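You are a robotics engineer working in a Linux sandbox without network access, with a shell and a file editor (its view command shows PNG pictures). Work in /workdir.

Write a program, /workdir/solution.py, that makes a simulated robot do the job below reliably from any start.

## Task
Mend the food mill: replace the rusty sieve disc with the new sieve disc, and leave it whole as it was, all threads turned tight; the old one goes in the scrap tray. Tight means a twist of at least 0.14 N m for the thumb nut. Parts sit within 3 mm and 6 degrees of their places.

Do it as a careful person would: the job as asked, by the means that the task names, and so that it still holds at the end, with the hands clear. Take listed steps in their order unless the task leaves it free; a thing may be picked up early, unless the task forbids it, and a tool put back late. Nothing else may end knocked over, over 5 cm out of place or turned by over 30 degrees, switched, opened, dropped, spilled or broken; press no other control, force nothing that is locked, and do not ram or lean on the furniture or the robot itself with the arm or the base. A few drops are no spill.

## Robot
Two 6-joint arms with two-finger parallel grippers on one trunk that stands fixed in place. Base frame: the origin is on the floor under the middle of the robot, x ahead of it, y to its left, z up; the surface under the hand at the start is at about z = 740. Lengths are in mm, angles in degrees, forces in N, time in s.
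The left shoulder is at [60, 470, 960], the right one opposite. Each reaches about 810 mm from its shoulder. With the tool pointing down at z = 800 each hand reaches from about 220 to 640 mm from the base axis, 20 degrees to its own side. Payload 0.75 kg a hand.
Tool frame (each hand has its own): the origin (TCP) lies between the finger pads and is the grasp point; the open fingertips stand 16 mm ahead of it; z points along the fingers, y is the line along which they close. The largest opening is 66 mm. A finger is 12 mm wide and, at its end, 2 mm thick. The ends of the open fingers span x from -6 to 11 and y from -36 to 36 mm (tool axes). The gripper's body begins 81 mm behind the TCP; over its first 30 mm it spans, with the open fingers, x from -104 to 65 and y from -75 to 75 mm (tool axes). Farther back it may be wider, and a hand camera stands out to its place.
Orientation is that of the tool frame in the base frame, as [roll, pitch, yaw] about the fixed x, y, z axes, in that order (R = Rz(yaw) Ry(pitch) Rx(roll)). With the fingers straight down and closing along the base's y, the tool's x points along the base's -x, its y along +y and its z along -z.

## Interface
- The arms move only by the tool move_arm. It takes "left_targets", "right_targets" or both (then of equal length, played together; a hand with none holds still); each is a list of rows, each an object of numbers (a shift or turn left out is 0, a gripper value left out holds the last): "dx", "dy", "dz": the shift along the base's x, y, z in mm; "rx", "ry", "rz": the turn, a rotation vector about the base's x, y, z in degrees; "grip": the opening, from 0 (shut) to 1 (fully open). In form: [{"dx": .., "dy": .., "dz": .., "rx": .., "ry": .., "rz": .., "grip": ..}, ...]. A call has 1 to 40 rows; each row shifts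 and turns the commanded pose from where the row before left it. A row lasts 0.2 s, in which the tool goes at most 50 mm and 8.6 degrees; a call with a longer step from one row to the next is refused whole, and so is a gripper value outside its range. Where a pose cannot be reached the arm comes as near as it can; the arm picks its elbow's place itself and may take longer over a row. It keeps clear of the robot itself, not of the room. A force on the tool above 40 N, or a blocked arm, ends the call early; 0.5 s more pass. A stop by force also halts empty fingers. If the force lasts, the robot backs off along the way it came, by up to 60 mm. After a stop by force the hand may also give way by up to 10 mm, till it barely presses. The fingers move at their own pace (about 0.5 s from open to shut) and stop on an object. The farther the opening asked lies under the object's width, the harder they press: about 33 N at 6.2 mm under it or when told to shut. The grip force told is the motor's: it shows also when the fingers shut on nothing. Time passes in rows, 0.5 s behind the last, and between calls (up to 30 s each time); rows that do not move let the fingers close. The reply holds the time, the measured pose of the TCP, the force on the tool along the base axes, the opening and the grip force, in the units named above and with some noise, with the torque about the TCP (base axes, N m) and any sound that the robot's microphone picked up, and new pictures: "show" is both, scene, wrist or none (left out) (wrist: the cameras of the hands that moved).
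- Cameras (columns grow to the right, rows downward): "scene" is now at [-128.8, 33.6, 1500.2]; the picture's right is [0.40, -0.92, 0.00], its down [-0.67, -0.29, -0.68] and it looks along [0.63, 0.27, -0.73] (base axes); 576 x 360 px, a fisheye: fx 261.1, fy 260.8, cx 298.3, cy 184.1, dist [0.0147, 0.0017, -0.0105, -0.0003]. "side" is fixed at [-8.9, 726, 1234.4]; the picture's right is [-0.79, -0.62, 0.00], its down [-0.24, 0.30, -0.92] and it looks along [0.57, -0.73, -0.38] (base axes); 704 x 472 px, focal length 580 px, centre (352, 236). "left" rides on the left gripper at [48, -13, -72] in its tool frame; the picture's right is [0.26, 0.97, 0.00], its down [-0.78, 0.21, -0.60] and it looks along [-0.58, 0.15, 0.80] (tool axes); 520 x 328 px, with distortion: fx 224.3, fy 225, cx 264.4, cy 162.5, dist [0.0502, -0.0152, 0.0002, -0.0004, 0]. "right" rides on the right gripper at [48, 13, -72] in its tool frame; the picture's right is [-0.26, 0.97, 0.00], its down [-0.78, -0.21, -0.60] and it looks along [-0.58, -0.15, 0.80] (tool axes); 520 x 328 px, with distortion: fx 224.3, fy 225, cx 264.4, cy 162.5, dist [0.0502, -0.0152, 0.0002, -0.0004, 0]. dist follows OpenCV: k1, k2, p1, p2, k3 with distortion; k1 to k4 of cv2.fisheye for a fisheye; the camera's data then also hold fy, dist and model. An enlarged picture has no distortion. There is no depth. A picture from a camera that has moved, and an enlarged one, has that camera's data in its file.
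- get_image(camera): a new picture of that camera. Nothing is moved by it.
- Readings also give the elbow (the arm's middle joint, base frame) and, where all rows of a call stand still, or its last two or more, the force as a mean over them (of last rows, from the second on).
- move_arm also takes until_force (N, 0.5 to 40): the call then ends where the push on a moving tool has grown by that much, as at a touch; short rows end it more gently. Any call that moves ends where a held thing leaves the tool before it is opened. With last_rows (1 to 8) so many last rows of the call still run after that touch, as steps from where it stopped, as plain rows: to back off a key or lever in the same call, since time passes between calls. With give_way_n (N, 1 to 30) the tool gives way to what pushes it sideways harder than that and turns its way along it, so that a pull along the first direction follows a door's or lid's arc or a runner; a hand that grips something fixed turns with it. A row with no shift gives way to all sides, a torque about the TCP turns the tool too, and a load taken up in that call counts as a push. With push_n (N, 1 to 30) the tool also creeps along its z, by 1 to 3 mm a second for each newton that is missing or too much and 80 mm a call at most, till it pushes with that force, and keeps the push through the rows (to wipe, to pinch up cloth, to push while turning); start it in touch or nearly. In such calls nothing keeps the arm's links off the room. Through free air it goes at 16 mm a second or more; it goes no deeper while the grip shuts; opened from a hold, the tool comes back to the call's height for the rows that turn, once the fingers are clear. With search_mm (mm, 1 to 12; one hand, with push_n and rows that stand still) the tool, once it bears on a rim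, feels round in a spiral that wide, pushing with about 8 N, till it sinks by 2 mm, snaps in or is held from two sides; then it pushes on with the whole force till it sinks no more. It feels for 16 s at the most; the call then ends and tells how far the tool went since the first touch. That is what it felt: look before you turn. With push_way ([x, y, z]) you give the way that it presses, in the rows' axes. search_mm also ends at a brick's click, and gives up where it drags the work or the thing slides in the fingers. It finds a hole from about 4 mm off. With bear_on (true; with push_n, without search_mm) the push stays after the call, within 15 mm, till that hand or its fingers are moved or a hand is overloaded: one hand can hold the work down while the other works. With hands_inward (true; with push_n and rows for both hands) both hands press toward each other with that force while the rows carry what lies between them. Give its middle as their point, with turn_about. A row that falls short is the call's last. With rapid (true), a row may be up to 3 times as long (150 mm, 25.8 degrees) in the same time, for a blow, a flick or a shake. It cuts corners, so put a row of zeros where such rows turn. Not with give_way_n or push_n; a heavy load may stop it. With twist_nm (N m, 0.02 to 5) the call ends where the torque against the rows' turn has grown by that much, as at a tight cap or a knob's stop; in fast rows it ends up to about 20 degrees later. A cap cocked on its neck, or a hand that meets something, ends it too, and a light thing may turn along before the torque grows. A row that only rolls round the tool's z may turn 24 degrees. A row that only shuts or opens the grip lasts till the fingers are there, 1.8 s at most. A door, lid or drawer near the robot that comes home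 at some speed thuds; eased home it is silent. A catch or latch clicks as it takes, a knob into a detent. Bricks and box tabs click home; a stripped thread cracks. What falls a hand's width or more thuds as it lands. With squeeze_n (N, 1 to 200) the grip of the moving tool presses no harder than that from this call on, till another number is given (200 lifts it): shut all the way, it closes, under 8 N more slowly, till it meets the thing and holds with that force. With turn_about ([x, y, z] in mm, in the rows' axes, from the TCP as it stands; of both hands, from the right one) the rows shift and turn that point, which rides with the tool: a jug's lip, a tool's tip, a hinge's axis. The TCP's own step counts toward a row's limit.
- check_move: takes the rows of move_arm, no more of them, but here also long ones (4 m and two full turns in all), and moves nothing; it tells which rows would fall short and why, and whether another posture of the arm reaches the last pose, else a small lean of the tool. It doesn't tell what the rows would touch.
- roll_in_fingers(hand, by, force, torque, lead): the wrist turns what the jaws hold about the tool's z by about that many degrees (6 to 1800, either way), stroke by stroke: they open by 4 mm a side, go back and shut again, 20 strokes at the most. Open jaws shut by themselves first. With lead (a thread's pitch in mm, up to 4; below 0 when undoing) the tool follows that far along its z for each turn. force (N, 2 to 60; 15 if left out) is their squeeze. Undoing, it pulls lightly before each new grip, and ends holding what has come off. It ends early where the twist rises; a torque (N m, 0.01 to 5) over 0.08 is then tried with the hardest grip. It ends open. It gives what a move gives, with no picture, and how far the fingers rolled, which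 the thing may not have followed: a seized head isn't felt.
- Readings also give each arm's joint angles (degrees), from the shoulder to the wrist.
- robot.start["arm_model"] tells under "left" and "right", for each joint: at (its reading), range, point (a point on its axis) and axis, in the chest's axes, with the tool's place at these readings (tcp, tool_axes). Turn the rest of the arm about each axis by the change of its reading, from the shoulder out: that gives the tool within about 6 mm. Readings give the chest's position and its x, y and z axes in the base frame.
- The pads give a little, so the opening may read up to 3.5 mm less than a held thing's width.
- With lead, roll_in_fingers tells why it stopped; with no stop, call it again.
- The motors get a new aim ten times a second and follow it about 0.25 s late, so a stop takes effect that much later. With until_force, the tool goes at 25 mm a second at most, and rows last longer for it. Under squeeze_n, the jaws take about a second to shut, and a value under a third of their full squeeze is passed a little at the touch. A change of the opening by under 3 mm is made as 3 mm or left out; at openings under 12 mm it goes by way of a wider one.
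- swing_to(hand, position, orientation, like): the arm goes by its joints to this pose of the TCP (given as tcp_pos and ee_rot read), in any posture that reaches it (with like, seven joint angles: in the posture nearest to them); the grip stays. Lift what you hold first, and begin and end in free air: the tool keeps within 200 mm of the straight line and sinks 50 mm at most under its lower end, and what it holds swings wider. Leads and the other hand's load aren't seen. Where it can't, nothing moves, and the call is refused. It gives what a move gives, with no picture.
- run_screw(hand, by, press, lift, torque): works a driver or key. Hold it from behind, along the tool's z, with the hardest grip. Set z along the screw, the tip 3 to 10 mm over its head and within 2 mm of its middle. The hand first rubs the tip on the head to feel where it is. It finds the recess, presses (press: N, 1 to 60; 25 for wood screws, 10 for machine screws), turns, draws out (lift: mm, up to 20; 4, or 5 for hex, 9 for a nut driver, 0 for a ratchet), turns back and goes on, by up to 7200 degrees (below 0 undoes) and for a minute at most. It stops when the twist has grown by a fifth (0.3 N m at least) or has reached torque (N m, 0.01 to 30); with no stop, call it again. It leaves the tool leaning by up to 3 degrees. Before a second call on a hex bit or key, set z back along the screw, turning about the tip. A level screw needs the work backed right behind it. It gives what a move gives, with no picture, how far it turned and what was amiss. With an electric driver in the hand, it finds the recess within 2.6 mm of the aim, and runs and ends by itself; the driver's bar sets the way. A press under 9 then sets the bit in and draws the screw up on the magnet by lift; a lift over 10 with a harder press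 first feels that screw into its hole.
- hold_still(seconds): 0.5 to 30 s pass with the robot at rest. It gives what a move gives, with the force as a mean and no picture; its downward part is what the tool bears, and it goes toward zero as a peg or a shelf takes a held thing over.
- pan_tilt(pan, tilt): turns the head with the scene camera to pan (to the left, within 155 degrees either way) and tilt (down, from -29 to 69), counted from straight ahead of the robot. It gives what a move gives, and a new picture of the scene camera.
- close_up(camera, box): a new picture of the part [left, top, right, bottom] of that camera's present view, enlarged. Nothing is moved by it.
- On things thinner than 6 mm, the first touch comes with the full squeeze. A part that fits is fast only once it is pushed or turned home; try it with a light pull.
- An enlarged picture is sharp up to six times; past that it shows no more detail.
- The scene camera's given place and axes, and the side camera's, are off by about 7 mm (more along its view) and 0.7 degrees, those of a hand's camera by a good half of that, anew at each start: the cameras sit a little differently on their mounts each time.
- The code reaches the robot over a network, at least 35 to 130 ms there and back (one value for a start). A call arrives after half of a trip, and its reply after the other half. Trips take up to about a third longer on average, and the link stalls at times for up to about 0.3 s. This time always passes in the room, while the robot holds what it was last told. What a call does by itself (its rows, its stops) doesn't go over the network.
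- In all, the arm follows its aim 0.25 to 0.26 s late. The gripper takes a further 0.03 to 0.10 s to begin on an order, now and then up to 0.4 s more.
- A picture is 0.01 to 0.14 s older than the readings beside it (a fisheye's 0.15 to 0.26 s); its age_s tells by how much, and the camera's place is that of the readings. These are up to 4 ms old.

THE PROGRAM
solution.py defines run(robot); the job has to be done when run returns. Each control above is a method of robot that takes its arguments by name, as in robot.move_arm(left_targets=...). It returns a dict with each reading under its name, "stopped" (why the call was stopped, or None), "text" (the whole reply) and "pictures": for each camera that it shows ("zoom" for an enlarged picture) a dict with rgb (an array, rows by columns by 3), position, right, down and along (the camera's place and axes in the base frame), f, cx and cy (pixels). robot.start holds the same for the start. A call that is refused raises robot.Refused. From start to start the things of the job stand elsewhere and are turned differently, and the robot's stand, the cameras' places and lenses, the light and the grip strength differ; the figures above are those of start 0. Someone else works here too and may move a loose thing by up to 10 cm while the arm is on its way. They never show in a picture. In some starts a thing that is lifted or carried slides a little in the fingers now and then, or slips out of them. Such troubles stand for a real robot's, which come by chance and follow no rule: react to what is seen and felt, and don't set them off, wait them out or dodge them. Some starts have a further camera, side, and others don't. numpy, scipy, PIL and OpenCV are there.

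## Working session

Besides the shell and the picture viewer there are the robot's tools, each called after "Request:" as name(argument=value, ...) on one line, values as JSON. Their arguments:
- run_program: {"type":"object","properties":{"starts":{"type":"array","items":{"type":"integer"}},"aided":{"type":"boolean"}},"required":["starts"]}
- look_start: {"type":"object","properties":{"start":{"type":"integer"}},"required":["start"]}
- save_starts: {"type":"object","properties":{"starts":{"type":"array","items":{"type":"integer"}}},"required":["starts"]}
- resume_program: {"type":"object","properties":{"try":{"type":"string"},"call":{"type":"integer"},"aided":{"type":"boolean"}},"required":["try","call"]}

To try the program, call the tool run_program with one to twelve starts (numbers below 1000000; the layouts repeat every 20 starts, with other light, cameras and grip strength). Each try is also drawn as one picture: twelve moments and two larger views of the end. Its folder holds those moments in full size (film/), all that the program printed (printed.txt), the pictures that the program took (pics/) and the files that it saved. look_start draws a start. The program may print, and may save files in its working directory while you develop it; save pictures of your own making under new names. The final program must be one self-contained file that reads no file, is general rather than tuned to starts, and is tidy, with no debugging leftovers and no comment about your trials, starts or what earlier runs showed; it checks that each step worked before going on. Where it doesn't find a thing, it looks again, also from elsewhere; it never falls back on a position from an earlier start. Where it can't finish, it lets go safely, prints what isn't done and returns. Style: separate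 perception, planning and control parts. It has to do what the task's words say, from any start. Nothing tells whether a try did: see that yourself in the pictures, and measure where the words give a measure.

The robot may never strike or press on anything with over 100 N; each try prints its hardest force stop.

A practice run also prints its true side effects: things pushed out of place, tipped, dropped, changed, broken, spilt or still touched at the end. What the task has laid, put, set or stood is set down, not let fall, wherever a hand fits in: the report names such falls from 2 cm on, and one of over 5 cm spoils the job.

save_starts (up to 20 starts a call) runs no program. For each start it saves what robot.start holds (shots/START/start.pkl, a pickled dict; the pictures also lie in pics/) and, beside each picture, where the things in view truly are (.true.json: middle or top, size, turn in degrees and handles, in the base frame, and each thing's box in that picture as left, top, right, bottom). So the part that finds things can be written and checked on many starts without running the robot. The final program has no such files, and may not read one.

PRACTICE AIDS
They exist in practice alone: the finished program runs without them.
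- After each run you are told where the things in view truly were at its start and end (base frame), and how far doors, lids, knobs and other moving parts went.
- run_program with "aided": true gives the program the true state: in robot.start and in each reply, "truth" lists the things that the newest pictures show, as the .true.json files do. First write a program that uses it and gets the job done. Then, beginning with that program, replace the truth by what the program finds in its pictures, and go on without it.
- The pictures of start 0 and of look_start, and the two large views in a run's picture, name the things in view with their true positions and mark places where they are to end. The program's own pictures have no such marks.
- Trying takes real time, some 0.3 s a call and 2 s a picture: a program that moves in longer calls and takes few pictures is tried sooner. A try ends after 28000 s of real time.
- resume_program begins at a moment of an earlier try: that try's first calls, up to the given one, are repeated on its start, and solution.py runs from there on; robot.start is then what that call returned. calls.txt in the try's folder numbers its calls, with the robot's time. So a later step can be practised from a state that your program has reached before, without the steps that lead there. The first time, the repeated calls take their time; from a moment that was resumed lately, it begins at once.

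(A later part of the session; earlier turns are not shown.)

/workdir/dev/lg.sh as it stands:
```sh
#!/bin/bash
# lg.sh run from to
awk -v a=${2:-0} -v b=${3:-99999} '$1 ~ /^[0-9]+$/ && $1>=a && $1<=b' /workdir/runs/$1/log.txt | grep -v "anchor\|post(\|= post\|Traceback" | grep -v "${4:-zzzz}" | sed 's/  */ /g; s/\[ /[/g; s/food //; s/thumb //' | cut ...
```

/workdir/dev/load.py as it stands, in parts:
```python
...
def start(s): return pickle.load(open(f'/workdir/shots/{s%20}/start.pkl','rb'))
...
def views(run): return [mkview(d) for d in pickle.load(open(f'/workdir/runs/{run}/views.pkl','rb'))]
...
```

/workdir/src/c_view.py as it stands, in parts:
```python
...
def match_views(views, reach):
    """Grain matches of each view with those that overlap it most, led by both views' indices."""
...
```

```bash
cd /workdir; grep -n "CHECKPOINT" runs/034_start4/log.txt | head -14; W=170 dev/lg.sh 034_start0 279 390 'CHECK\|SEATS'
```

```text
1:   0  CHECKPOINT next: find the things 0s
20:  68  CHECKPOINT next: take off the thumb nut 155s
141: 180  CHECKPOINT next: take off the crank 279s
170: 204  CHECKPOINT next: take off the bridge 300s
199: 227  CHECKPOINT next: take off the paddle 321s
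228: 253  CHECKPOINT next: put the rusty disc in the scrap tray 345s
239: 255  CHECKPOINT next: find the food mill 347s
246: 260  CHECKPOINT next: put the rusty disc in the scrap tray 354s
257: 263  CHECKPOINT next: find the food mill 358s
264: 268  CHECKPOINT next: put the rusty disc in the scrap tray 365s
275: 271  CHECKPOINT next: find the food mill 369s
282: 276  CHECKPOINT next: put the rusty disc in the scrap tray 376s
293: 279  CHECKPOINT next: find the food mill 380s
300: 284  CHECKPOINT next: put the rusty disc in the scrap tray 387s
 279 withdraw(right, paddle) -> None F[2.7 -0.2 -0.3]
 279 = lay_aside None T: bowl [439, -48, 821] y-50.0 t0
 279 = remove None T: bowl [439, -48, 821] y-50.0 t0; paddle [474, -495, 784] y-133.0 t0
 279 scrap()
 279 take(rusty disc, function)
 279 pick(right, rusty disc, <-1.7 -3.0 29.9 y-120.0 l154.0>)
 280 locate(right, rusty disc, 8)
 281 refit(mill, [V57], arr) -> True s0.66 d[0.09 -0.11 0. 0. 0. -0.22] <463.9 -81.4 740.0 y-49.6 l0.0>
 281 refit(rusty disc, [V57], arr) -> True s0.75 d[-0.15 0.25 -0.3 -0.01 0.98 -0. ] <463.7 -81.1 772.7 y-49.6 l1.0>
 282 grip(right, 34.20) -> 32.60 F[1.6 2.3 -0.2]
 283 settle(right, <460.6 -81.7 826.6 y-169.6 l154.0>) -> 0.62 [-0.76 0.54 -0.77 -0.09 0.05 0.21]
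 283 locate(right, rusty disc, 3)
 284 refit(mill, [V58], arr) -> True s0.72 d[0.58 -0.05 0. 0. 0. -0.1 ] <464.4 -81.4 740.0 y-49.7 l0.0>
 284 refit(rusty disc, [V58], arr) -> True s0.70 d[-0.63 -0.1 -1.24 0.06 -0.92 -0.16] <463.7 -81.3 771.5 y-49.7 l0.1>
 285 settle(right, <460.2 -81.9 809.4 y-169.7 l154.0>) -> 0.80 [0.36 0.72 -0.63 0.12 -0.04 -0.24]
 288 settle(right, <460.2 -81.9 801.4 y-169.7 l154.0>) -> 0.75 [0.14 -0.41 -0.38 0.5 0.02 0.17]
 289 grip(right, 0) -> 19.40 F[-0.1 -0.5 0.3]
 291 !! lift Dropped [the rusty disc is not where it was]
 291 !! pick Dropped [the rusty disc is not where it was]
 291 !! take Dropped [the rusty disc is not where it was]
 291 !! scrap Dropped [the rusty disc is not where it was]
 291 recover(rusty disc)
 291 clear_hands()
 293 grip(right, 41.90) -> 41.60 F[1.6 1.8 0. ]
 294 on_spindle(rusty disc)
 294 inspect(mill, [55,70])
 298 sightings(mill, [V59,V60], [<0.0 0.0 0.0 y0.0 l0.0>], [429.44 -116.41 705. ], [499.44 -46.41 775. ]) -> [[<461.3 -85.7 740.0 y-51.9 l0.0>,0.71],[<461.3 -85.7 740.0 y
 298 = inspect [V59,V60] 
 298 fit_on_spindle(rusty disc, [V59,V60], [0,4,8,12]) -> [<460.4 -85.8 777.4 y-51.9 l1.2>,0.34] 
 298 = on_spindle False 
 298 find(rusty disc)
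 304 sightings(rusty disc, [V62,V63,V64], [<0.0 0.0 0.0 y0.0 l0.0>,<0.0 0.0 27.9 y93.8 l151.6>,<0.0 0.0 26.3 y180.0 l180.0>]) -> [[<344.7 -258.6 767.9 y-32.3 l151.6>,0.23
 304 peer(rusty disc)
 312 refit(mill, [V65], arr) -> True s0.69 d[0.78 0.84 0. 0. 0. -0.05] <461.0 -85.5 740.0 y-51.9 l0.0>
 312 refit(mill, [V65,V66,V67,V68], arr) -> True s0.67 d[-0.01 0.01 0. 0. 0. 0. ] <461.0 -85.4 740.0 y-51.9 l0.0>
 314 sightings(rusty disc, [V69], [<0.0 0.0 0.0 y0.0 l0.0>,<0.0 0.0 27.9 y93.8 l151.6>,<0.0 0.0 26.3 y180.0 l180.0>]) -> [[<807.9 -560.3 767.9 y-2.2 l151.6>,0.00],[<719.4
 316 sightings(rusty disc, [V70], [<0.0 0.0 0.0 y0.0 l0.0>,<0.0 0.0 27.9 y93.8 l151.6>,<0.0 0.0 26.3 y180.0 l180.0>]) -> [[<250.4 165.4 767.9 y-82.2 l151.6>,0.00],[<241.5
 318 sightings(rusty disc, [V71], [<0.0 0.0 0.0 y0.0 l0.0>,<0.0 0.0 27.9 y93.8 l151.6>,<0.0 0.0 26.3 y180.0 l180.0>]) -> [[<345.8 -411.3 767.9 y-162.6 l151.6>,0.05],[<285
 320 sightings(rusty disc, [V72], [<0.0 0.0 0.0 y0.0 l0.0>,<0.0 0.0 27.9 y93.8 l151.6>,<0.0 0.0 26.3 y180.0 l180.0>]) -> [[<533.6 50.3 767.9 y-2.2 l151.6>,0.00],[<524.7 4
 322 sightings(rusty disc, [V73], [<0.0 0.0 0.0 y0.0 l0.0>,<0.0 0.0 27.9 y93.8 l151.6>,<0.0 0.0 26.3 y180.0 l180.0>]) -> [[<232.7 -179.8 767.9 y133.8 l151.6>,0.00],[<268.
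 324 sightings(rusty disc, [V74], [<0.0 0.0 0.0 y0.0 l0.0>,<0.0 0.0 27.9 y93.8 l151.6>,<0.0 0.0 26.3 y180.0 l180.0>]) -> [[<586.7 -569.2 767.9 y-2.2 l151.6>,0.00],[<604.4
 326 sightings(rusty disc, [V75], [<0.0 0.0 0.0 y0.0 l0.0>,<0.0 0.0 27.9 y93.8 l151.6>,<0.0 0.0 26.3 y180.0 l180.0>]) -> [[<211.4 -640.8 767.9 y37.8 l151.6>,0.13],[<224.0
 328 sightings(rusty disc, [V76], [<0.0 0.0 0.0 y0.0 l0.0>,<0.0 0.0 27.9 y93.8 l151.6>,<0.0 0.0 26.3 y180.0 l180.0>]) -> [[<593.1 595.4 767.9 y126.0 l151.6>,0.01],[<630.9
 330 sightings(rusty disc, [V77], [<0.0 0.0 0.0 y0.0 l0.0>,<0.0 0.0 27.9 y93.8 l151.6>,<0.0 0.0 26.3 y180.0 l180.0>]) -> [[<379.7 589.6 767.9 y86.1 l151.6>,0.00],[<427.4 
 330 uncover(rusty disc)
 330 = uncover False 
 330 !! recover Trouble [the rusty disc is nowhere to be seen]
 330 empty_hands()
 330 clear_hands()
 332 recover(mill)
 332 clear_hands()
 332 inspect(mill, [40,55,70])
 336 sightings(mill, [V78,V79], [<0.0 0.0 0.0 y0.0 l0.0>], [425.99 -120.44 705. ], [495.99 -50.44 775. ]) -> [[<460.6 -85.6 740.0 y-51.9 l0.0>,0.69],[<460.6 -85.6 740.0 y
 336 = inspect [V78,V79] 
 336 recover(rusty disc)
 336 clear_hands()
 336 find(rusty disc)
 341 sightings(rusty disc, [V81,V82,V83], [<0.0 0.0 0.0 y0.0 l0.0>,<0.0 0.0 27.9 y93.8 l151.6>,<0.0 0.0 26.3 y180.0 l180.0>]) -> [[<344.7 -258.8 767.9 y-32.1 l151.6>,0.22
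 341 peer(rusty disc)
 349 refit(mill, [V84], arr) -> True s0.68 d[-0.01 0.09 0. 0. 0. -0.12] <460.9 -85.5 740.0 y-52.0 l0.0>
 349 refit(mill, [V84,V85,V86,V87], arr) -> True s0.67 d[-0. 0.01 0. 0. 0. 0.05] <460.9 -85.5 740.0 y-51.9 l0.0>
 351 sightings(rusty disc, [V88], [<0.0 0.0 0.0 y0.0 l0.0>,<0.0 0.0 27.9 y93.8 l151.6>,<0.0 0.0 26.3 y180.0 l180.0>]) -> [[<237.3 66.9 767.9 y-178.0 l151.6>,0.00],[<259.2
 353 sightings(rusty disc, [V89], [<0.0 0.0 0.0 y0.0 l0.0>,<0.0 0.0 27.9 y93.8 l151.6>,<0.0 0.0 26.3 y180.0 l180.0>]) -> [[<675.2 -471.8 767.9 y21.8 l151.6>,0.00],[<303.5
 355 sightings(rusty disc, [V90], [<0.0 0.0 0.0 y0.0 l0.0>,<0.0 0.0 27.9 y93.8 l151.6>,<0.0 0.0 26.3 y180.0 l180.0>]) -> [[<370.6 -33.9 767.9 y-26.2 l151.6>,0.04],[<232.7
 357 sightings(rusty disc, [V91], [<0.0 0.0 0.0 y0.0 l0.0>,<0.0 0.0 27.9 y93.8 l151.6>,<0.0 0.0 26.3 y180.0 l180.0>]) -> [[<215.1 -647.8 767.9 y37.7 l151.6>,0.16],[<223.9
 359 sightings(rusty disc, [V92], [<0.0 0.0 0.0 y0.0 l0.0>,<0.0 0.0 27.9 y93.8 l151.6>,<0.0 0.0 26.3 y180.0 l180.0>]) -> [[<380.2 599.2 767.9 y125.9 l151.6>,0.01],[<427.4
 361 sightings(rusty disc, [V93], [<0.0 0.0 0.0 y0.0 l0.0>,<0.0 0.0 27.9 y93.8 l151.6>,<0.0 0.0 26.3 y180.0 l180.0>]) -> [[<807.9 -551.5 767.9 y5.8 l151.6>,0.00],[<710.6 
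 363 sightings(rusty disc, [V94], [<0.0 0.0 0.0 y0.0 l0.0>,<0.0 0.0 27.9 y93.8 l151.6>,<0.0 0.0 26.3 y180.0 l180.0>]) -> [[<524.7 41.5 767.9 y-34.2 l151.6>,0.00],[<692.9 
 365 sightings(rusty disc, [V95], [<0.0 0.0 0.0 y0.0 l0.0>,<0.0 0.0 27.9 y93.8 l151.6>,<0.0 0.0 26.3 y180.0 l180.0>]) -> [[<581.2 -572.2 767.9 y13.7 l151.6>,0.00],[<604.4
 367 sightings(rusty disc, [V96], [<0.0 0.0 0.0 y0.0 l0.0>,<0.0 0.0 27.9 y93.8 l151.6>,<0.0 0.0 26.3 y180.0 l180.0>]) -> [[<595.7 609.2 767.9 y21.6 l151.6>,0.03],[<586.4 
 367 uncover(rusty disc)
 367 = uncover False 
 367 !! recover Trouble [the rusty disc is nowhere to be seen]
 367 empty_hands()
 367 clear_hands()
 369 recover(mill)
 369 clear_hands()
 369 inspect(mill, [40,55,70])
 373 sightings(mill, [V97,V98], [<0.0 0.0 0.0 y0.0 l0.0>], [425.88 -120.46 705. ], [495.88 -50.46 775. ]) -> [[<461.4 -85.5 740.0 y-52.0 l0.0>,0.69],[<461.4 -85.7 740.0 y
 373 = inspect [V97,V98] 
 373 recover(rusty disc)
 373 clear_hands()
 373 find(rusty disc)
 378 sightings(rusty disc, [V100,V101,V102], [<0.0 0.0 0.0 y0.0 l0.0>,<0.0 0.0 27.9 y93.8 l151.6>,<0.0 0.0 26.3 y180.0 l180.0>]) -> [[<344.7 -258.9 767.9 y-32.4 l151.6>,0
 378 peer(rusty disc)
 386 refit(mill, [V103], arr) -> True s0.69 d[-0.05 0.17 0. 0. 0. -0.02] <461.3 -85.4 740.0 y-51.9 l0.0>
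 386 refit(mill, [V103,V104,V105,V106], arr) -> True s0.67 d[-0.02 0.01 0. 0. 0. 0. ] <461.3 -85.4 740.0 y-51.9 l0.0>
 386 = peer [V103,V104,V105,V106] 
 386 = find [V103,V104,V105,V106] 
 386 rescue(rusty disc)
 386 set_up(rusty disc)
 386 = set_up False 
 386 uncover(rusty disc)
 386 = uncover False 
 386 !! rescue Trouble [the rusty disc has fallen so that it can't be taken]
 386 empty_hands()
 386 clear_hands()
 387 recover(mill)
 387 clear_hands()
 387 inspect(mill, [40,55,70])
```

```bash
cd /workdir/dev; cat sv.py; python sv.py 034_start0 "[58,59,60,65]" 1 2; grep -n "" ../runs/034_start0/calls.txt | sed -n 288,294p | cut -c1-300; W=170 ./lg.sh 034_start4 253 263 'CHECK\|SEATS'
```

```text
from load import *
import sys
run=sys.argv[1]; vs=views(run); sc=Scene(); by={t.name:t for t in sc.things}; ims=[]
K=float(sys.argv[3]) if len(sys.argv)>3 else 1.2
for n in eval(sys.argv[2]):
    v=[x for x in vs if x.n==n][0]; fits=getattr(v,'fits',{})
    k=K*520/max(v.rgb.shape[:2])
    im=cv2.resize((255*(v.rgb/255.)**.7).astype(np.uint8),None,fx=k,fy=k,interpolation=cv2.INTER_CUBIC); txt='V%d c%d %s'%(n,v.call,v.side)
    for i,(name,(g,at,s,steps,others)) in enumerate(fits.items()):
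        p,a,t,l=seen_edges(by[name].shape,at,v,[(by[o].shape,t) for o,t in others])
        for x in (v.project(p)+.5)*k-.5: cv2.circle(im,tuple(np.round(x*16).astype(int)),14,[(0,255,0),(255,0,255),(0,255,255),(255,255,0)][i%4],-1,cv2.LINE_AA,4)
        txt+=' %s %.2f'%(name.split()[-1],s)
    cv2.putText(im,txt,(4,16),0,0.5,(0,0,0),3); cv2.putText(im,txt,(4,16),0,0.5,(255,255,0),1); ims.append(im)
sheet(ims,min(len(ims),int(sys.argv[4]) if len(sys.argv)>4 else 3))
288:288 561.3 s move_arm
289:289 562.4 s move_arm
290:290 564.3 s move_arm
291:291 566.9 s move_arm
292:292 567.7 s move_arm
293:293 568.6 s move_arm
294:294 571.0 s move_arm
 253 withdraw(right, paddle) -> None F[0.2 -1.2 -1. ]
 253 = lay_aside None T: bowl [365, -1, 821] y-65.0 t0
 253 = remove None T: bowl [365, -1, 821] y-65.0 t0; paddle [286, -236, 784] y-135.0 t0
 253 scrap()
 253 take(rusty disc, function)
 253 pick(left, rusty disc, <-3.0 -1.7 29.9 y-150.0 l154.0>)
 254 locate(left, rusty disc, 8)
 255 refit(mill, [V56], arr) -> False s0.13 d[3.95 2.36 0. 0. 0. 1.43] <362.8 -31.5 740.0 y-63.7 l0.0>
 255 !! locate Lost [the mill is not where it was]
 255 !! pick Lost [the mill is not where it was]
 255 !! take Lost [the mill is not where it was]
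 255 !! scrap Lost [the mill is not where it was]
 255 recover(mill)
 255 clear_hands()
 255 inspect(mill, [40,55,70])
 260 sightings(mill, [V57,V58], [<0.0 0.0 0.0 y0.0 l0.0>], [327.81 -66.54 705. ], [397.81 3.46 775. ]) -> [[<362.5 -32.2 740.0 y-63.8 l0.0>,0.68],[<362.5 -32.2 740.0 y116
 260 = inspect [V57,V58] 
 260 scrap()
 260 take(rusty disc, function)
 260 pick(left, rusty disc, <-3.0 -1.7 29.9 y-150.0 l154.0>)
 262 locate(left, rusty disc, 8)
 263 refit(mill, [V59], arr) -> False s0.13 d[5.98 1.89 0. 0. 0. 0.18] <362.5 -32.2 740.0 y-63.8 l0.0>
 263 !! locate Lost [the mill is not where it was]
 263 !! pick Lost [the mill is not where it was]
 263 !! take Lost [the mill is not where it was]
 263 !! scrap Lost [the mill is not where it was]
 263 recover(mill)
 263 clear_hands()
 263 inspect(mill, [40,55,70])
```

View /tmp/m.png

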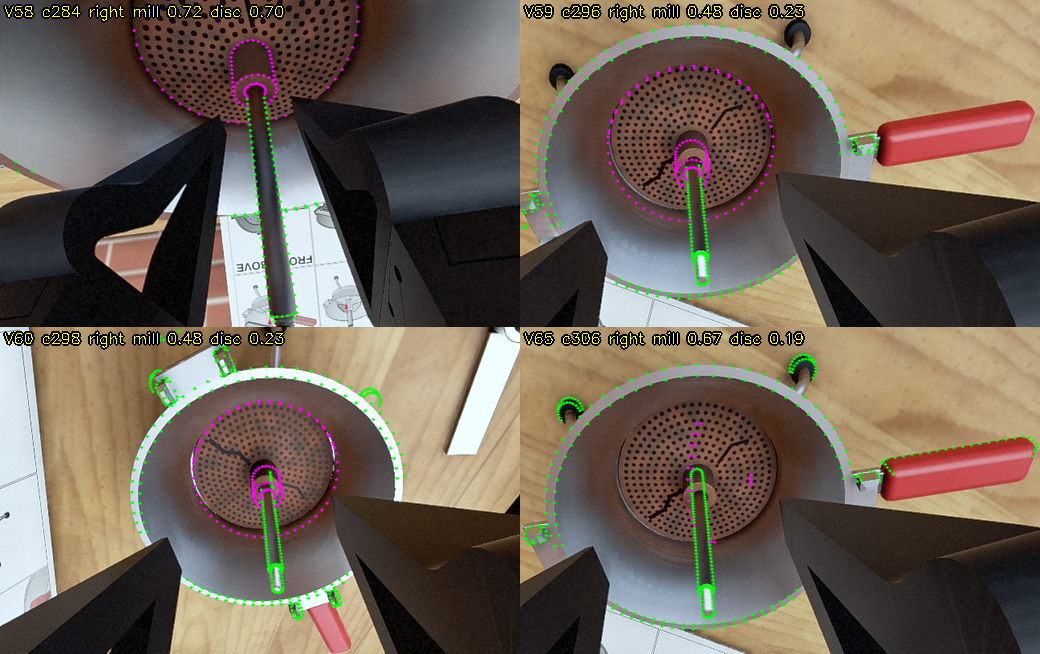

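```bash
cd /workdir/dev; python sv.py 034_start4 "[55,56,57,59]" 1 2; cat load.py; W=200 ./lg.sh 034_start4 0 68 'CHECK\|SEATS'
```

```text
import pickle,glob,time
for f in sorted(glob.glob('/workdir/src/*.py')): exec(open(f).read())
from PIL import Image
np.set_printoptions(precision=2,suppress=True,linewidth=200)
def mkview(d):
    if 'png' in d: d=dict(d,rgb=cv2.imdecode(d['png'],1))
    v=View.__new__(View); v.__dict__.update(d); v.hands=hand_at(d['hand'],d['opening'])[:2] if d.get('hand') is not None else [((FINGERS[-1],FINGERS[1],PALM)[i%3 if i<2 else (i-2)%3],t) for i,t in enumerate(d.get('hand_poses',[]))]; v.tensor=None; return v
def start(s): return pickle.load(open(f'/workdir/shots/{s%20}/start.pkl','rb'))
def sheet(ims,cols,name='/tmp/m.png'):
    h=max(i.shape[0] for i in ims); w=max(i.shape[1] for i in ims)
    ims=[cv2.copyMakeBorder(i,0,h-i.shape[0],0,w-i.shape[1],0) for i in ims]
    while len(ims)%cols: ims.append(ims[0]*0)
    Image.fromarray(np.vstack([np.hstack(ims[i:i+cols]) for i in range(0,len(ims),cols)])).save(name)
def views(run): return [mkview(d) for d in pickle.load(open(f'/workdir/runs/{run}/views.pkl','rb'))]
def onplane(v,px,z):
    r=v.pose[:3,:3]@np.r_[(np.array(px)-v.centre)/v.focal,1]; return v.eye+r*(z-v.eye[2])/r[2]
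def rectify(v,frame,us,vs_,k=3,grid=10,gain=1.0):
    """frame: pose; picture of its x-y plane"""
    U,V=np.meshgrid(np.arange(us[0],us[1],1/k),np.arange(vs_[0],vs_[1],1/k))
    im=sample(v.rgb,v.project(carry(frame,np.stack([U,V,0*U],-1))))
    im=(255*(im/255.)**gain).astype(np.uint8); ov=im.copy()
    for u in range(int(np.ceil(us[0]/grid))*grid,us[1],grid):
        x=int(round((u-us[0])*k)); cv2.line(ov,(x,0),(x,9999),(0,255,255) if u%(5*grid) else (255,255,0),1)
        if u%(2*grid)==0: cv2.putText(im,str(u),(x-8,10),0,0.35,(255,255,0),1); cv2.putText(ov,str(u),(x-8,10),0,0.35,(255,255,0),1)
    for u in range(int(np.ceil(vs_[0]/grid))*grid,vs_[1],grid):
        y=int(round((u-vs_[0])*k)); cv2.line(ov,(0,y),(9999,y),(0,255,255) if u%(5*grid) else (255,255,0),1)
        if u%(2*grid)==0: cv2.putText(im,str(u),(0,y+3),0,0.35,(255,255,0),1); cv2.putText(ov,str(u),(0,y+3),0,0.35,(255,255,0),1)
    return cv2.addWeighted(im,.75,ov,.25,0)
XZ=pose((0,0,0),np.array([[1,0,0],[0,0,1],[0,-1,0.]]).T); YZ=pose((0,0,0),np.array([[0,1,0],[0,0,1],[1,0,0.]]).T)

def overlay(v,items,k=1,gain=.7,text=None):
    im=cv2.resize((255*(v.rgb/255.)**gain).astype(np.uint8),None,fx=k,fy=k,interpolation=cv2.INTER_CUBIC)
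    for i,(sh,at) in enumerate(items):
        p,a,t,l=seen_edges(sh,at,v,[o for j,o in enumerate(items) if j!=i])
        for x in (v.project(p)+.5)*k-.5: cv2.circle(im,tuple(np.round(x*16).astype(int)),14,[(0,255,0),(255,0,255),(0,255,255),(255,255,0)][i%4],-1,cv2.LINE_AA,4)
    if text: cv2.putText(im,text,(4,16),0,0.5,(255,255,0),2)
    return im
 0 survey()
 6 sightings(mill, [V1,V2,V3], [<0.0 0.0 0.0 y0.0 l0.0>]) -> [[<375.6 -45.2 740.0 y-65.0 l0.0>,0.34],[<375.7 -45.3 740.0 y115.5 l0.0>,0.26],[<376.4 -42.7 740.0 y84.9 l0.0>,0.25],[<376.3 -42.7 740.0 y1
 6 sightings(leaflet, [V1,V2,V3], [<0.0 0.0 0.0 y0.0 l0.0>]) -> [[<645.5 86.1 740.0 y-90.4 l0.0>,0.67],[<646.2 190.0 740.0 y-90.5 l0.0>,0.67],[<644.7 -23.9 740.0 y-90.2 l0.0>,0.45],[<645.0 289.9 740.0
 6 sightings(scrap tray, [V1,V2,V3], [<0.0 0.0 0.0 y0.0 l0.0>]) -> [[<416.9 297.8 740.0 y0.3 l0.0>,0.57],[<416.7 297.7 740.0 y90.2 l0.0>,0.49],[<430.0 292.0 740.0 y77.4 l0.0>,0.24],[<412.7 260.3 740.0
 6 sightings(new disc, [V1,V2,V3], [<0.0 0.0 0.0 y0.0 l0.0>]) -> [[<472.7 -282.9 740.0 y0.1 l0.0>,0.51],[<472.9 -283.3 740.0 y0.1 l0.0>,0.51],[<394.7 285.6 740.0 y0.0 l0.0>,0.16],[<389.5 333.7 740.0 y
 6 calibrate()
 56 calibrated 24 0.10992777865195877 [-0. 0.43 0.11 5.32 1.36 0.23 0. 0. -0. 0.43 -0.47 2.04 -4.62 4.52 -0.02 0.16 0.11] [-0.09 -0.06 -0.12 -3.54 2.6 -0.38 -0. -0. 0.43 0.27 0.13 4.57 3.04 -1.76 0.12
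 56 inspect(mill, [40,55,70])
 60 sightings(mill, [V28,V29], [<0.0 0.0 0.0 y0.0 l0.0>], [340.59 -80.17 705. ], [410.59 -10.17 775. ]) -> [[<363.0 -30.1 740.0 y-63.1 l0.0>,0.54],[<363.6 -30.3 740.0 y-63.1 l0.0>,0.52],[<363.0 -30.1 
 60 = inspect [V28,V29] 
 60 fit_on_spindle(crank, [V28,V29]) -> [<363.2 -29.9 865.4 y-103.3 l2.4>,0.59] 
 60 fit_on_spindle(paddle, [V28,V29]) -> [<362.9 -29.9 776.6 y-63.0 l0.6>,0.67] 
 60 inspect(new disc, [40,55,70])
 64 sightings(new disc, [V30,V31], [<0.0 0.0 0.0 y0.0 l0.0>,<0.0 0.0 27.9 y93.8 l151.6>,<0.0 0.0 26.3 y180.0 l180.0>], [384.63 -370.98 651.9 ], [560.83 -194.78 828.1 ]) -> [[<463.6 -263.6 740.0 y-0.0 
 64 = inspect [V30,V31] 
 64 inspect(scrap tray, [40,55,70])
 68 sightings(scrap tray, [V32,V33], [<0.0 0.0 0.0 y0.0 l0.0>], [381.93 262.79 705. ], [451.93 332.79 775. ]) -> [[<420.2 304.4 740.0 y1.3 l0.0>,0.68],[<419.7 305.3 740.0 y1.4 l0.0>,0.64]] 
 68 = inspect [V32,V33] 
 68 remove(nut)
 68 unscrew()
 68 approach(-100)
```

View /tmp/m.png

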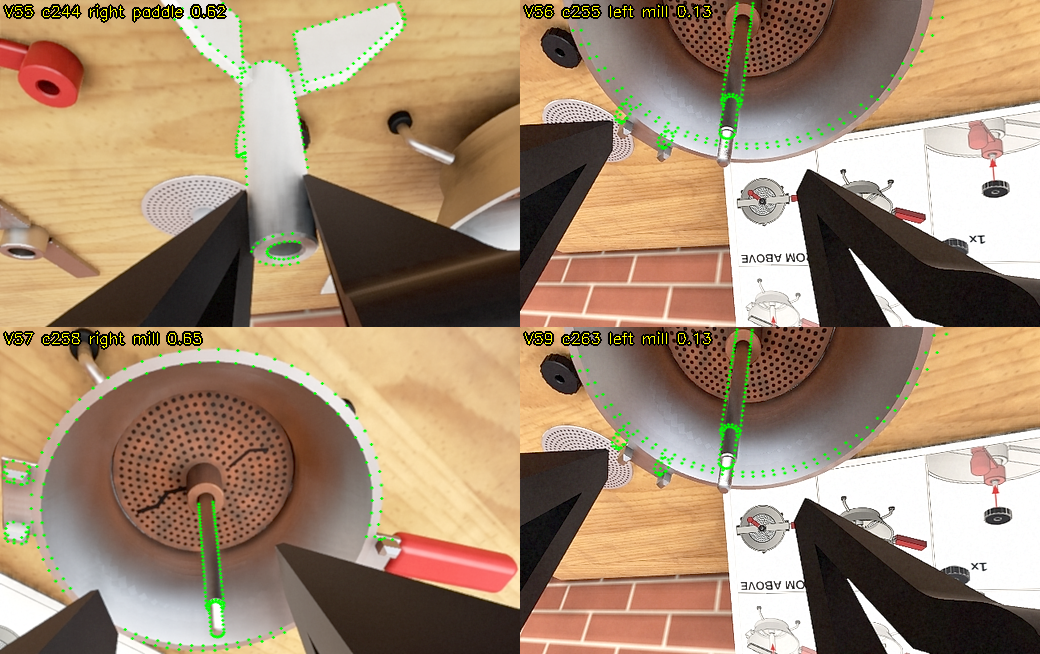

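```bash
cd /workdir; cat src/c_view.py; for s in 4 9 0 1 10 11 12 13; do grep "calibrated" -A1 runs/034_start$s/log.txt | head -1 | cut -c1-330 | sed 's/  */ /g'; grep -m1 "fit_on_spindle(crank" runs/034_start$s/log.txt | cut -c1-120;  grep -m1 "sightings(scrap tray, \[V[0-9][0-9]" runs/034_start$s/log.txt | sed 's/.*->//' | cut -c1-60; done
```

```text
# =============================================================================
# Perception: pictures and the calibration of the arms on the bench's grain
# =============================================================================

class View:
    """A picture with its lens and its pose (x right, y down, z along)."""

    def __init__(self, picture):
        self.rgb = np.asarray(picture["rgb"])
        self.height, self.width = self.rgb.shape[:2]
        self.focal = np.array([picture["f"], picture.get("fy", picture["f"])], float)
        self.centre = np.array([picture["cx"], picture["cy"]], float) - 0.5
        self.model = picture.get("model")
        self.dist = np.asarray(picture.get("dist", np.zeros(5)), float)
        self.pose = self.read_pose = picture_pose(picture)
        self.side = self.q = self.tensor = None
        self.hands = []             # the bodies of the robot that may hide something

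    @property
    def eye(self):
        return self.pose[:3, 3]

    def project(self, points):
        """Pixels of points; those far off the line of sight land outside the picture."""
        local = carry(inverse(self.pose), points)
        depth = local[..., 2]
        ahead = depth > 0.4 * np.linalg.norm(local, axis=-1)
        flat = local[..., :2] / np.where(ahead, depth, 1.0)[..., None]
        r2 = (flat ** 2).sum(-1)
        k = self.dist
        if self.model == "fisheye":
            r = np.sqrt(r2) + 1e-9
            a = np.arctan(r)
            gain = a * (1 + k[0] * a ** 2 + k[1] * a ** 4 + k[2] * a ** 6 + k[3] * a ** 8) / r
            flat = flat * gain[..., None]
        elif k.any():
            x, y = flat[..., 0], flat[..., 1]
            gain = 1 + k[0] * r2 + k[1] * r2 ** 2 + k[4] * r2 ** 3
            flat = np.stack([x * gain + 2 * k[2] * x * y + k[3] * (r2 + 2 * x * x),
                             y * gain + 2 * k[3] * x * y + k[2] * (r2 + 2 * y * y)], -1)
        return np.where(ahead[..., None], flat * self.focal + self.centre, -1e4)

    def inside(self, pixels, margin=0):
        return ((pixels >= margin) & (pixels <= np.array([self.width, self.height]) - 1 - margin)).all(-1)

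    def scale(self, points):
        """Pixels per mm at these points."""
        return self.focal[0] / np.maximum((points - self.eye) @ self.pose[:3, 2], 1.0)


def sample(image, pixels, smooth=True):
    """The image's values at an array of pixels with two leading axes."""
    pixels = pixels.astype(np.float32)
    return cv2.remap(image, pixels[..., 0], pixels[..., 1],
                     cv2.INTER_LINEAR if smooth else cv2.INTER_NEAREST)


def colour_mask(view, colour):
    """The pixels that show bare wood, or that could show a thing of this colour."""
    levels = np.log(cv2.GaussianBlur(view.rgb, (0, 0), 0.8).astype(np.float32) + 4)
    redness, yellowness = levels[..., 0] - levels[..., 1], levels[..., 1] - levels[..., 2]
    dark = levels.max(2) < np.log(50)
    wood = (yellowness > 0.25) & (yellowness > 0.9 * redness) & (redness > 0.05) & ~dark
    return {"wood": wood, "any": ~wood, "steel": ~wood & (redness < 0.4) & ~dark, "red": redness > 0.85,
            "rust": ~wood & (redness > 0.2), "black": ~wood & (levels.max(2) < np.log(120))}[colour]


def tint(view, colour):
    """For each pixel, from -1 to 1, how much it looks like a part of this colour against the bowl's inside."""
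    red, green, blue = cv2.GaussianBlur(view.rgb, (0, 0), 1.3).astype(np.float32).transpose(2, 0, 1) + 4
    if colour == "red":
        return np.clip((red - green - np.abs(green - blue) - 45) / 30, -1, 1)
    if colour == "black":
        return np.clip(3 * np.log(55 / np.maximum(red, 2 * red - blue)), -1, 1)
    if colour == "rust":
        return np.minimum(np.clip((np.log(red / green) - 0.25) * 10, -1, 1), 2.0 * colour_mask(view, "any") - 1)
    return np.clip(4 * np.log(blue / 110), -1, 1)


class Grain:
    """The bench's grain in one view, laid flat on a grid."""

    STEP = 1.5
    XS, YS = np.arange(180, 800, STEP), np.arange(-720, 720, STEP)
    GRID = np.stack([*np.meshgrid(XS, YS), np.full((len(YS), len(XS)), BENCH)], -1)
    HALF = 16

    def __init__(self, view):
        self.pose = view.pose
        wood = cv2.morphologyEx(colour_mask(view, "wood").astype(np.uint8), cv2.MORPH_CLOSE, np.ones((3, 3)))
        wood = cv2.erode(wood, np.ones((7, 7), np.uint8), borderValue=0)
        pixels = view.project(self.GRID)
        slant = np.linalg.norm(self.GRID - view.eye, axis=-1) / (view.eye[2] - BENCH)
        pixels[np.sqrt(slant) / view.scale(self.GRID) > 3.0] = -99
        self.mask = sample(wood, pixels, smooth=False).astype(np.float32)
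        grey = sample(np.log(view.rgb.astype(np.float32).mean(2) + 10), pixels) * self.mask
        fine, coarse = (cv2.GaussianBlur(grey, (0, 0), s) / (cv2.GaussianBlur(self.mask, (0, 0), s) + 1e-6)
                        for s in (0.9, 4))
        self.detail = (fine - coarse) * self.mask
        self.whole = cv2.blur(self.mask, (2 * self.HALF + 1,) * 2) > 0.97

    def matches(self, other, reach):
        """Patches seen in both: their rays in either camera and a 2 x 2 weight."""
        half, rim, rows = self.HALF, self.HALF + reach, []
        both = (self.whole & other.whole)[rim:-rim:22, rim:-rim:22]
        for i, j in np.argwhere(both) * 22 + rim:
            score = cv2.matchTemplate(other.detail[i - rim:i + rim + 1, j - rim:j + rim + 1],
                                      self.detail[i - half:i + half + 1, j - half:j + half + 1],
                                      cv2.TM_CCOEFF_NORMED)
            _, peak, _, (x, y) = cv2.minMaxLoc(score)
            if peak < 0.6 or min(x, y) < 1 or max(x, y) > 2 * reach - 1:
                continue
            n = score[y - 1:y + 2, x - 1:x + 2]
            skew = (n[0, 2] + n[2, 0] - n[2, 2] - n[0, 0]) / 4
            bend = np.array([[2 * peak - n[1, 2] - n[1, 0], skew], [skew, 2 * peak - n[2, 1] - n[0, 1]]])
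            sharpness, ways = np.linalg.eigh(bend)
            if sharpness[0] < 0.005:
                continue
            fine = np.linalg.solve(bend, [(n[1, 2] - n[1, 0]) / 2, (n[2, 1] - n[0, 1]) / 2])
            if np.abs(fine).max() < 1.2:
                shift = np.r_[(np.array([x, y]) - reach + fine) * self.STEP, 0]
                rows.append(np.r_[self.GRID[i, j], self.GRID[i, j] + shift,
                                  (ways * np.sqrt(sharpness / 0.2)).T.ravel()])
        if len(rows) < 8:
            return np.empty((0, 10))
        rows = np.array(rows)
        _, agree = cv2.findHomography(rows[:, 0:2].copy(), rows[:, 3:5].copy(), cv2.RANSAC, 2.0)
        if agree is None or agree.sum() < 8:
            return np.empty((0, 10))
        rows = rows[agree[:, 0] > 0]
        return np.c_[carry(inverse(self.pose), rows[:, 0:3]), carry(inverse(other.pose), rows[:, 3:6]),
                     rows[:, 6:]]


def match_views(views, reach):
    """Grain matches of each view with those that overlap it most, led by both views' indices."""
    grains = [Grain(view) for view in views]
    cover = np.array([grain.whole[::8, ::8].ravel() for grain in grains], np.float32)
    overlap = cover @ cover.T
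    np.fill_diagonal(overlap, 0)
    sides = np.array([view.side for view in views])
    pairs = set()
    for i, view in enumerate(views):
        for group, count in ((sides == view.side, 6), (sides != view.side, 2)):
            best = np.argsort(-overlap[i] * group)[:count]
            pairs |= {(min(i, j), max(i, j)) for j in best if group[j] and overlap[i, j] > 40}
    found = [(pair, grains[pair[0]].matches(grains[pair[1]], reach)) for pair in sorted(pairs)]
    return np.vstack([np.empty((0, 12))] + [np.c_[np.tile(pair, (len(m), 1)), m] for pair, m in found])


def grain_equations(matches, cameras, scale):
    """Normal equations of the grain matches for a shift and turn of each camera, and the gaps."""
    spots, slopes, heights = [], [], 0
    index = matches[:, :2].astype(int)
    for column, rays in ((0, matches[:, 2:5]), (1, matches[:, 5:8])):
        t = cameras[index[:, column]]
        rays = np.einsum("nij,nj->ni", t[:, :3, :3], rays)
        height = t[:, 2, 3] - BENCH
        rays *= (-height / rays[:, 2])[:, None]
        flatten = np.concatenate([np.tile(np.eye(2), (len(rays), 1, 1)),
                                  -rays[:, :2, None] / rays[:, 2:, None]], 2)
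        spots.append(t[:, :2, 3] + rays[:, :2])
        slopes.append(np.concatenate([flatten, -np.radians(flatten @ cross_matrix(rays))], 2))
        heights = heights + height
    weights = matches[:, 8:].reshape(-1, 2, 2) * (600 / heights)[:, None, None]
    gaps = np.einsum("nij,nj->ni", weights, spots[0] - spots[1])
    slopes = weights @ np.concatenate([slopes[0], -slopes[1]], 2)
    trust = 0.3 / (scale ** 2 + (gaps ** 2).sum(1))
    normal, pull = np.zeros((6 * len(cameras),) * 2), np.zeros(6 * len(cameras))
    for pair in np.unique(index, axis=0):
        rows = (index == pair).all(1)
        columns = (6 * pair[:, None] + np.arange(6)).ravel()
        normal[np.ix_(columns, columns)] += np.einsum("n,nij,nik->jk", trust[rows], slopes[rows], slopes[rows])
        pull[columns] += np.einsum("n,nij,ni->j", trust[rows], slopes[rows], gaps[rows])
    return normal, pull, gaps


def calibrate(chains, views):
    """Fits both arms' errors so that all hand pictures agree about the bench's grain.

    Gives the typical disagreement that is left, in mm.
    """
    sides = list(chains)
    for side in sides:
        chains[side].learn_read_mount([view for view in views if view.side == side])
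    spread = np.tile(Chain.SPREAD, (2, 1))
    spread[0, [0, 6, 7]] = 1e-3         # the first arm fixes where the frame lies on the bench
    count = spread.size
    spread = np.r_[spread.ravel(), np.tile([0.15, 0.15, 0.15, 0.04, 0.04, 0.04], len(views))]

    def cameras(x):
        errors = dict(zip(sides, x[:count].reshape(2, -1)))
        return np.array([displaced(chains[v.side].true_camera(v.q, v.read_pose, errors[v.side]), noise)
                         for v, noise in zip(views, x[count:].reshape(-1, 6))])

    x = np.r_[np.concatenate([chains[side].errors for side in sides]), np.zeros(6 * len(views))]
    for reach, scale in ((28, 3.0), (12, 1.0), (4, 0.4)):
        for view, camera in zip(views, cameras(x)):
            view.pose = camera
        matches = match_views(views, reach)
        if len(matches) < 200:
            return np.inf
        here = cameras(x)
        effects = [np.concatenate([difference(*pair) for pair in zip(here, cameras(x + 0.01 * e))]) / 0.01
                   for e in np.eye(len(x))[:count]]
        effects = np.c_[np.array(effects).T, np.eye(6 * len(views))]
        for _ in range(5):
            normal, pull, gaps = grain_equations(matches, cameras(x), scale)
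            x = x - np.linalg.solve(effects.T @ normal @ effects + np.diag(spread ** -2),
                                    effects.T @ pull + x / spread ** 2)
    for side, errors in zip(sides, x[:count].reshape(2, -1)):
        chains[side].errors = errors
    x[count:] = 0
    for view, camera in zip(views, cameras(x)):
        view.pose = camera
    return np.median(np.abs(grain_equations(matches, cameras(x), scale)[2]))
 56 calibrated 24 0.10992777865195877 [-0. 0.43 0.11 5.32 1.36 0.23 0. 0. -0. 0.43 -0.47 2.04 -4.62 4.52 -0.02 0.16 0.11] [-0.09 -0.06 -0.12 -3.54 2.6 -0.38 -0. -0. 0.43 0.27 0.13 4.57 3.04 -1.76 0.12 0.01 -0.04]
  60    fit_on_spindle(crank, [V28,V29]) -> [<363.2 -29.9 865.4 y-103.3 l2.4>,0.59] 
 [[<420.2 304.4 740.0 y1.3 l0.0>,0.68],[<419.7 305.3 740.0 y
 56 calibrated 24 0.1912035826447674 [ 0. -0.67 0.42 -2.58 1.5 0.43 -0. 0. -1.19 -0.26 0.34 1.75 0.34 -0.04 0.23 0.12 0.09] [ 1.54 0.13 -0.31 -2.4 1.21 -5.02 9.87 -4.65 -0.39 0.26 -0. 5.26 1.89 -4.22 0.4 0.07 0.05]
  60    fit_on_spindle(crank, [V28,V29]) -> [<408.9 2.1 865.3 y-132.5 l2.8>,0.54] 
 [[<429.4 286.7 740.0 y89.1 l0.0>,0.75],[<429.1 287.4 740.0 
 56 calibrated 24 0.1749897500358344 [-0. -0.3 -0.34 1.6 0.32 -1.96 0. -0. -0.11 0.08 0.52 1.98 3.94 -3.51 -0.26 -0.04 -0.07] [-0.03 -0.44 -0.14 -1.21 2.01 0.96 -0.59 1.39 0.71 0.27 0.57 2.82 -1.52 0.74 0.45 -0.07 -0.1 ]
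  60    fit_on_spindle(crank, [V28,V29]) -> [<464.8 -78.4 865.0 y-88.0 l2.8>,0.65] 
 [[<519.4 300.3 740.0 y0.4 l0.0>,0.69],[<519.3 300.9 740.0 y
 56 calibrated 24 0.1398357054224556 [ 0. -0.15 -0.26 -3.61 -0.03 1.07 -0. 0. -1.52 -0.33 0.02 1.91 4.11 0.2 0.12 0.32 0.23] [ 0.28 0.26 -0.45 2.42 2.61 -5.63 25.03 -0.58 -0.06 -0.34 -0.05 1.33 3.36 -1.82 -0.21 -0.17 -0.07]
  60    fit_on_spindle(crank, [V28,V29]) -> [<362.7 -42.1 865.1 y-162.2 l2.7>,0.57] 
 [[<489.4 283.5 740.0 y89.0 l0.0>,0.79],[<489.1 284.1 740.0 
 56 calibrated 24 0.10677980560516906 [-0. 0.21 -0.21 2.77 0.31 1.97 0. -0. 0.18 0.14 -0.08 3.5 4.9 -4.28 0.2 -0.12 -0.1 ] [ -1.08 -0.08 0.17 1.07 -1.94 0.24 -18.62 3.55 -0.3 -0. -0.06 -0.88 -3.52 -9.12 0.15 0.17 0.13]
  60    fit_on_spindle(crank, [V28,V29]) -> [<381.3 -121.5 864.5 y-168.9 l2.1>,0.58] 
 [[<515.6 204.0 740.0 y0.7 l0.0>,0.75],[<515.2 203.3 740.0 y
 56 calibrated 24 0.14043105847967607 [ 0. 0.31 0.5 -1.16 0.27 -1.81 -0. 0. 1.02 -0.03 -0.51 0.81 -3.47 3.68 0.42 0.13 0.07] [ 1.27 -0.24 -0.2 -3.36 0.18 -2.49 1.84 -3.38 -0.05 0.32 0.25 -1.15 -0.53 2.99 -0.56 0.23 0.21]
  60    fit_on_spindle(crank, [V28,V29]) -> [<383.4 -112.3 865.1 y-82.7 l2.6>,0.52] 
 [[<525.4 192.8 740.0 y-0.4 l0.0>,0.77],[<524.7 191.9 740.0 
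 56 calibrated 24 0.133665811989529 [ -0. 0.09 0.05 3.31 -0.51 -0.97 0. -0. 0.96 0.17 -0.06 -0.13 1.18 -16.66 0.39 -0.07 -0.06] [-2.29 -0.22 -0.24 4.38 2.26 -3.75 -8.51 7.72 -0.27 -0.33 0.3 -0.25 2.79 -4.39 -0.09 0.05 0.08]
  60    fit_on_spindle(crank, [V28,V29]) -> [<344.8 -125.9 864.4 y-115.5 l2.2>,0.61] 
 [[<414.7 203.8 740.0 y90.9 l0.0>,0.75],[<414.3 205.7 740.0 
 56 calibrated 24 0.12151517768267919 [ 0. -0.14 0.04 -0.85 0.19 -0.72 -0. 0. 1.53 -0.08 0.29 -2.73 1.19 -2.99 0.06 0.1 0.09] [ 0.19 -0.02 0.04 0.17 0.11 -0.44 3.61 -0.35 0.55 -0. 0.07 0.43 -0.54 -4.28 -0.24 -0.34 -0.25]
  60    fit_on_spindle(crank, [V28,V29]) -> [<415.8 -106.4 865.0 y-133.2 l2.7>,0.58] 
 [[<426.7 193.2 740.0 y89.8 l0.0>,0.76],[<426.0 193.1 740.0 
```

```bash
cd /workdir; for s in 9 1 10 11 12 13; do echo $s $(grep "anchor" runs/034_start$s/log.txt | sed 's/.*None//' | sed 's/  */ /g' | sed -n '2~4p' | head -6); done; cat > dev/t_cal.py <<'EOF'
from load import *
import sys
for run in sys.argv[1:]:
    vs=[v for v in views(run) if v.side and v.call<=56]
    st=start(int(run.split('start')[1]))
    for reach in (28,):
        m=match_views(vs,reach); sides=np.array([v.side for v in vs])
        cross=sides[m[:,0].astype(int)]!=sides[m[:,1].astype(int)]
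        print(run,len(vs),reach,len(m),cross.sum(),np.unique(m[cross,:2],axis=0).tolist())
EOF
cd dev; python t_cal.py 034_start4 034_start0 034_start9 034_start1 034_start10 034_start12 034_start13
```

```text
9 s0.59 d[-0.85 -0.11 -0.39] s0.64 d[-0.86 -0.17 -0.19] s0.59 d[-0.7 -0.17 -0.04] s0.50 d[-0.2 -1.36 -0.63] s0.58 d[-0.18 -1.19 -0.58] s0.57 d[-0.65 0.02 -0.04]
1 s0.61 d[-0.27 0.04 -0.31] s0.62 d[-0.18 0.05 -0.3 ] s0.56 d[ 0.1 0.1 -0.32] s0.58 d[-0.24 0.04 -0.3 ] s0.60 d[-0.28 0.07 0.3 ] s0.64 d[-0.49 0.13 0.44]
10 s0.51 d[-0.19 -1.57 0.2 ] s0.53 d[-0.17 -1.33 0.14] s0.47 d[-0.24 -0.01 0.27] s0.52 d[-0.24 0. 0.23] s0.55 d[ 0.09 0.14 -0.09] s0.56 d[-0.04 -0.07 0.05]
11 s0.61 d[-0.54 0.07 -0.05] s0.62 d[-1.58 0.21 -0.14] s0.53 d[-0.19 -0.69 -0.4 ] s0.55 d[-0.35 -0.76 -1. ] s0.62 d[-0.69 0.3 -0.15] s0.66 d[-0.39 0.14 0.11]
12 s0.58 d[ 0.63 -0.19 0.55] s0.66 d[ 0.07 -0.02 0.02] s0.65 d[ 0.21 -0.07 0.26] s0.68 d[ 0.32 -0.08 0.11] s0.68 d[ 0.31 -0.09 0.27] s0.65 d[ 0.68 -0.17 0.29]
13 s0.67 d[-0.98 0.13 -0.36] s0.72 d[-0.12 0.04 -0.26] s0.66 d[-0.57 0.06 -0.14] s0.70 d[-0.34 0.06 -0.25] s0.57 d[0.05 0.22 0.1 ] s0.60 d[0.06 0.37 0.09]
034_start4 24 28 2576 186 [[0.0, 19.0], [1.0, 19.0], [2.0, 19.0], [3.0, 19.0], [4.0, 19.0], [5.0, 19.0], [6.0, 23.0], [7.0, 23.0], [9.0, 19.0], [10.0, 19.0], [11.0, 19.0]]
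034_start0 24 28 2885 403 [[0.0, 19.0], [1.0, 19.0], [2.0, 19.0], [3.0, 18.0], [3.0, 19.0], [3.0, 20.0], [4.0, 20.0], [5.0, 19.0], [6.0, 12.0], [6.0, 16.0], [6.0, 18.0], [6.0, 20.0], [6.0, 21.0], [6.0, 23.0], [7.0, 12.0], [7.0, 14.0], [7.0, 15.0], [7.0, 16.0], [7.0, 17.0], [7.0, 20.0], [7.0, 22.0], [7.0, 23.0], [8.0, 15.0], [8.0, 19.0], [8.0, 20.0], [9.0, 19.0], [10.0, 19.0], [11.0, 19.0]]
034_start9 24 28 2955 334 [[0.0, 19.0], [0.0, 20.0], [1.0, 19.0], [2.0, 19.0], [3.0, 19.0], [3.0, 20.0], [4.0, 19.0], [5.0, 19.0], [7.0, 14.0], [7.0, 15.0], [7.0, 20.0], [7.0, 21.0], [7.0, 23.0], [8.0, 19.0], [9.0, 19.0], [10.0, 19.0], [11.0, 19.0], [11.0, 20.0]]
034_start1 24 28 3156 539 [[0.0, 18.0], [0.0, 19.0], [1.0, 19.0], [2.0, 19.0], [3.0, 19.0], [4.0, 12.0], [4.0, 13.0], [4.0, 14.0], [4.0, 16.0], [4.0, 18.0], [4.0, 21.0], [5.0, 19.0], [6.0, 12.0], [6.0, 17.0], [6.0, 18.0], [6.0, 20.0], [6.0, 21.0], [6.0, 23.0], [7.0, 15.0], [7.0, 23.0], [8.0, 14.0], [8.0, 15.0], [8.0, 16.0], [8.0, 18.0], [8.0, 20.0], [8.0, 23.0], [9.0, 16.0], [9.0, 18.0], [10.0, 19.0], [11.0, 18.0], [11.0, 19.0]]
034_start10 24 28 3459 493 [[0.0, 19.0], [4.0, 16.0], [6.0, 16.0], [6.0, 18.0], [6.0, 20.0], [7.0, 12.0], [7.0, 13.0], [7.0, 14.0], [7.0, 15.0], [7.0, 16.0], [7.0, 17.0], [7.0, 19.0], [7.0, 20.0], [7.0, 21.0], [7.0, 22.0], [7.0, 23.0], [8.0, 12.0], [8.0, 14.0], [8.0, 15.0], [8.0, 16.0], [8.0, 19.0], [8.0, 20.0], [8.0, 23.0], [9.0, 16.0], [9.0, 18.0], [9.0, 20.0], [11.0, 16.0], [11.0, 20.0]]
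034_start12 24 28 2745 365 [[4.0, 13.0], [4.0, 16.0], [4.0, 18.0], [4.0, 21.0], [6.0, 12.0], [6.0, 16.0], [6.0, 20.0], [6.0, 21.0], [6.0, 23.0], [7.0, 12.0], [7.0, 13.0], [7.0, 14.0], [7.0, 15.0], [7.0, 17.0], [7.0, 22.0], [8.0, 14.0], [8.0, 16.0], [8.0, 18.0], [8.0, 20.0], [8.0, 23.0], [9.0, 19.0]]
034_start13 24 28 3091 352 [[0.0, 19.0], [1.0, 19.0], [2.0, 19.0], [3.0, 18.0], [3.0, 19.0], [5.0, 19.0], [6.0, 15.0], [6.0, 23.0], [7.0, 12.0], [7.0, 13.0], [7.0, 14.0], [7.0, 15.0], [7.0, 17.0], [7.0, 20.0], [7.0, 21.0], [7.0, 22.0], [7.0, 23.0], [8.0, 12.0], [8.0, 20.0], [9.0, 19.0], [10.0, 19.0], [11.0, 19.0]]
```

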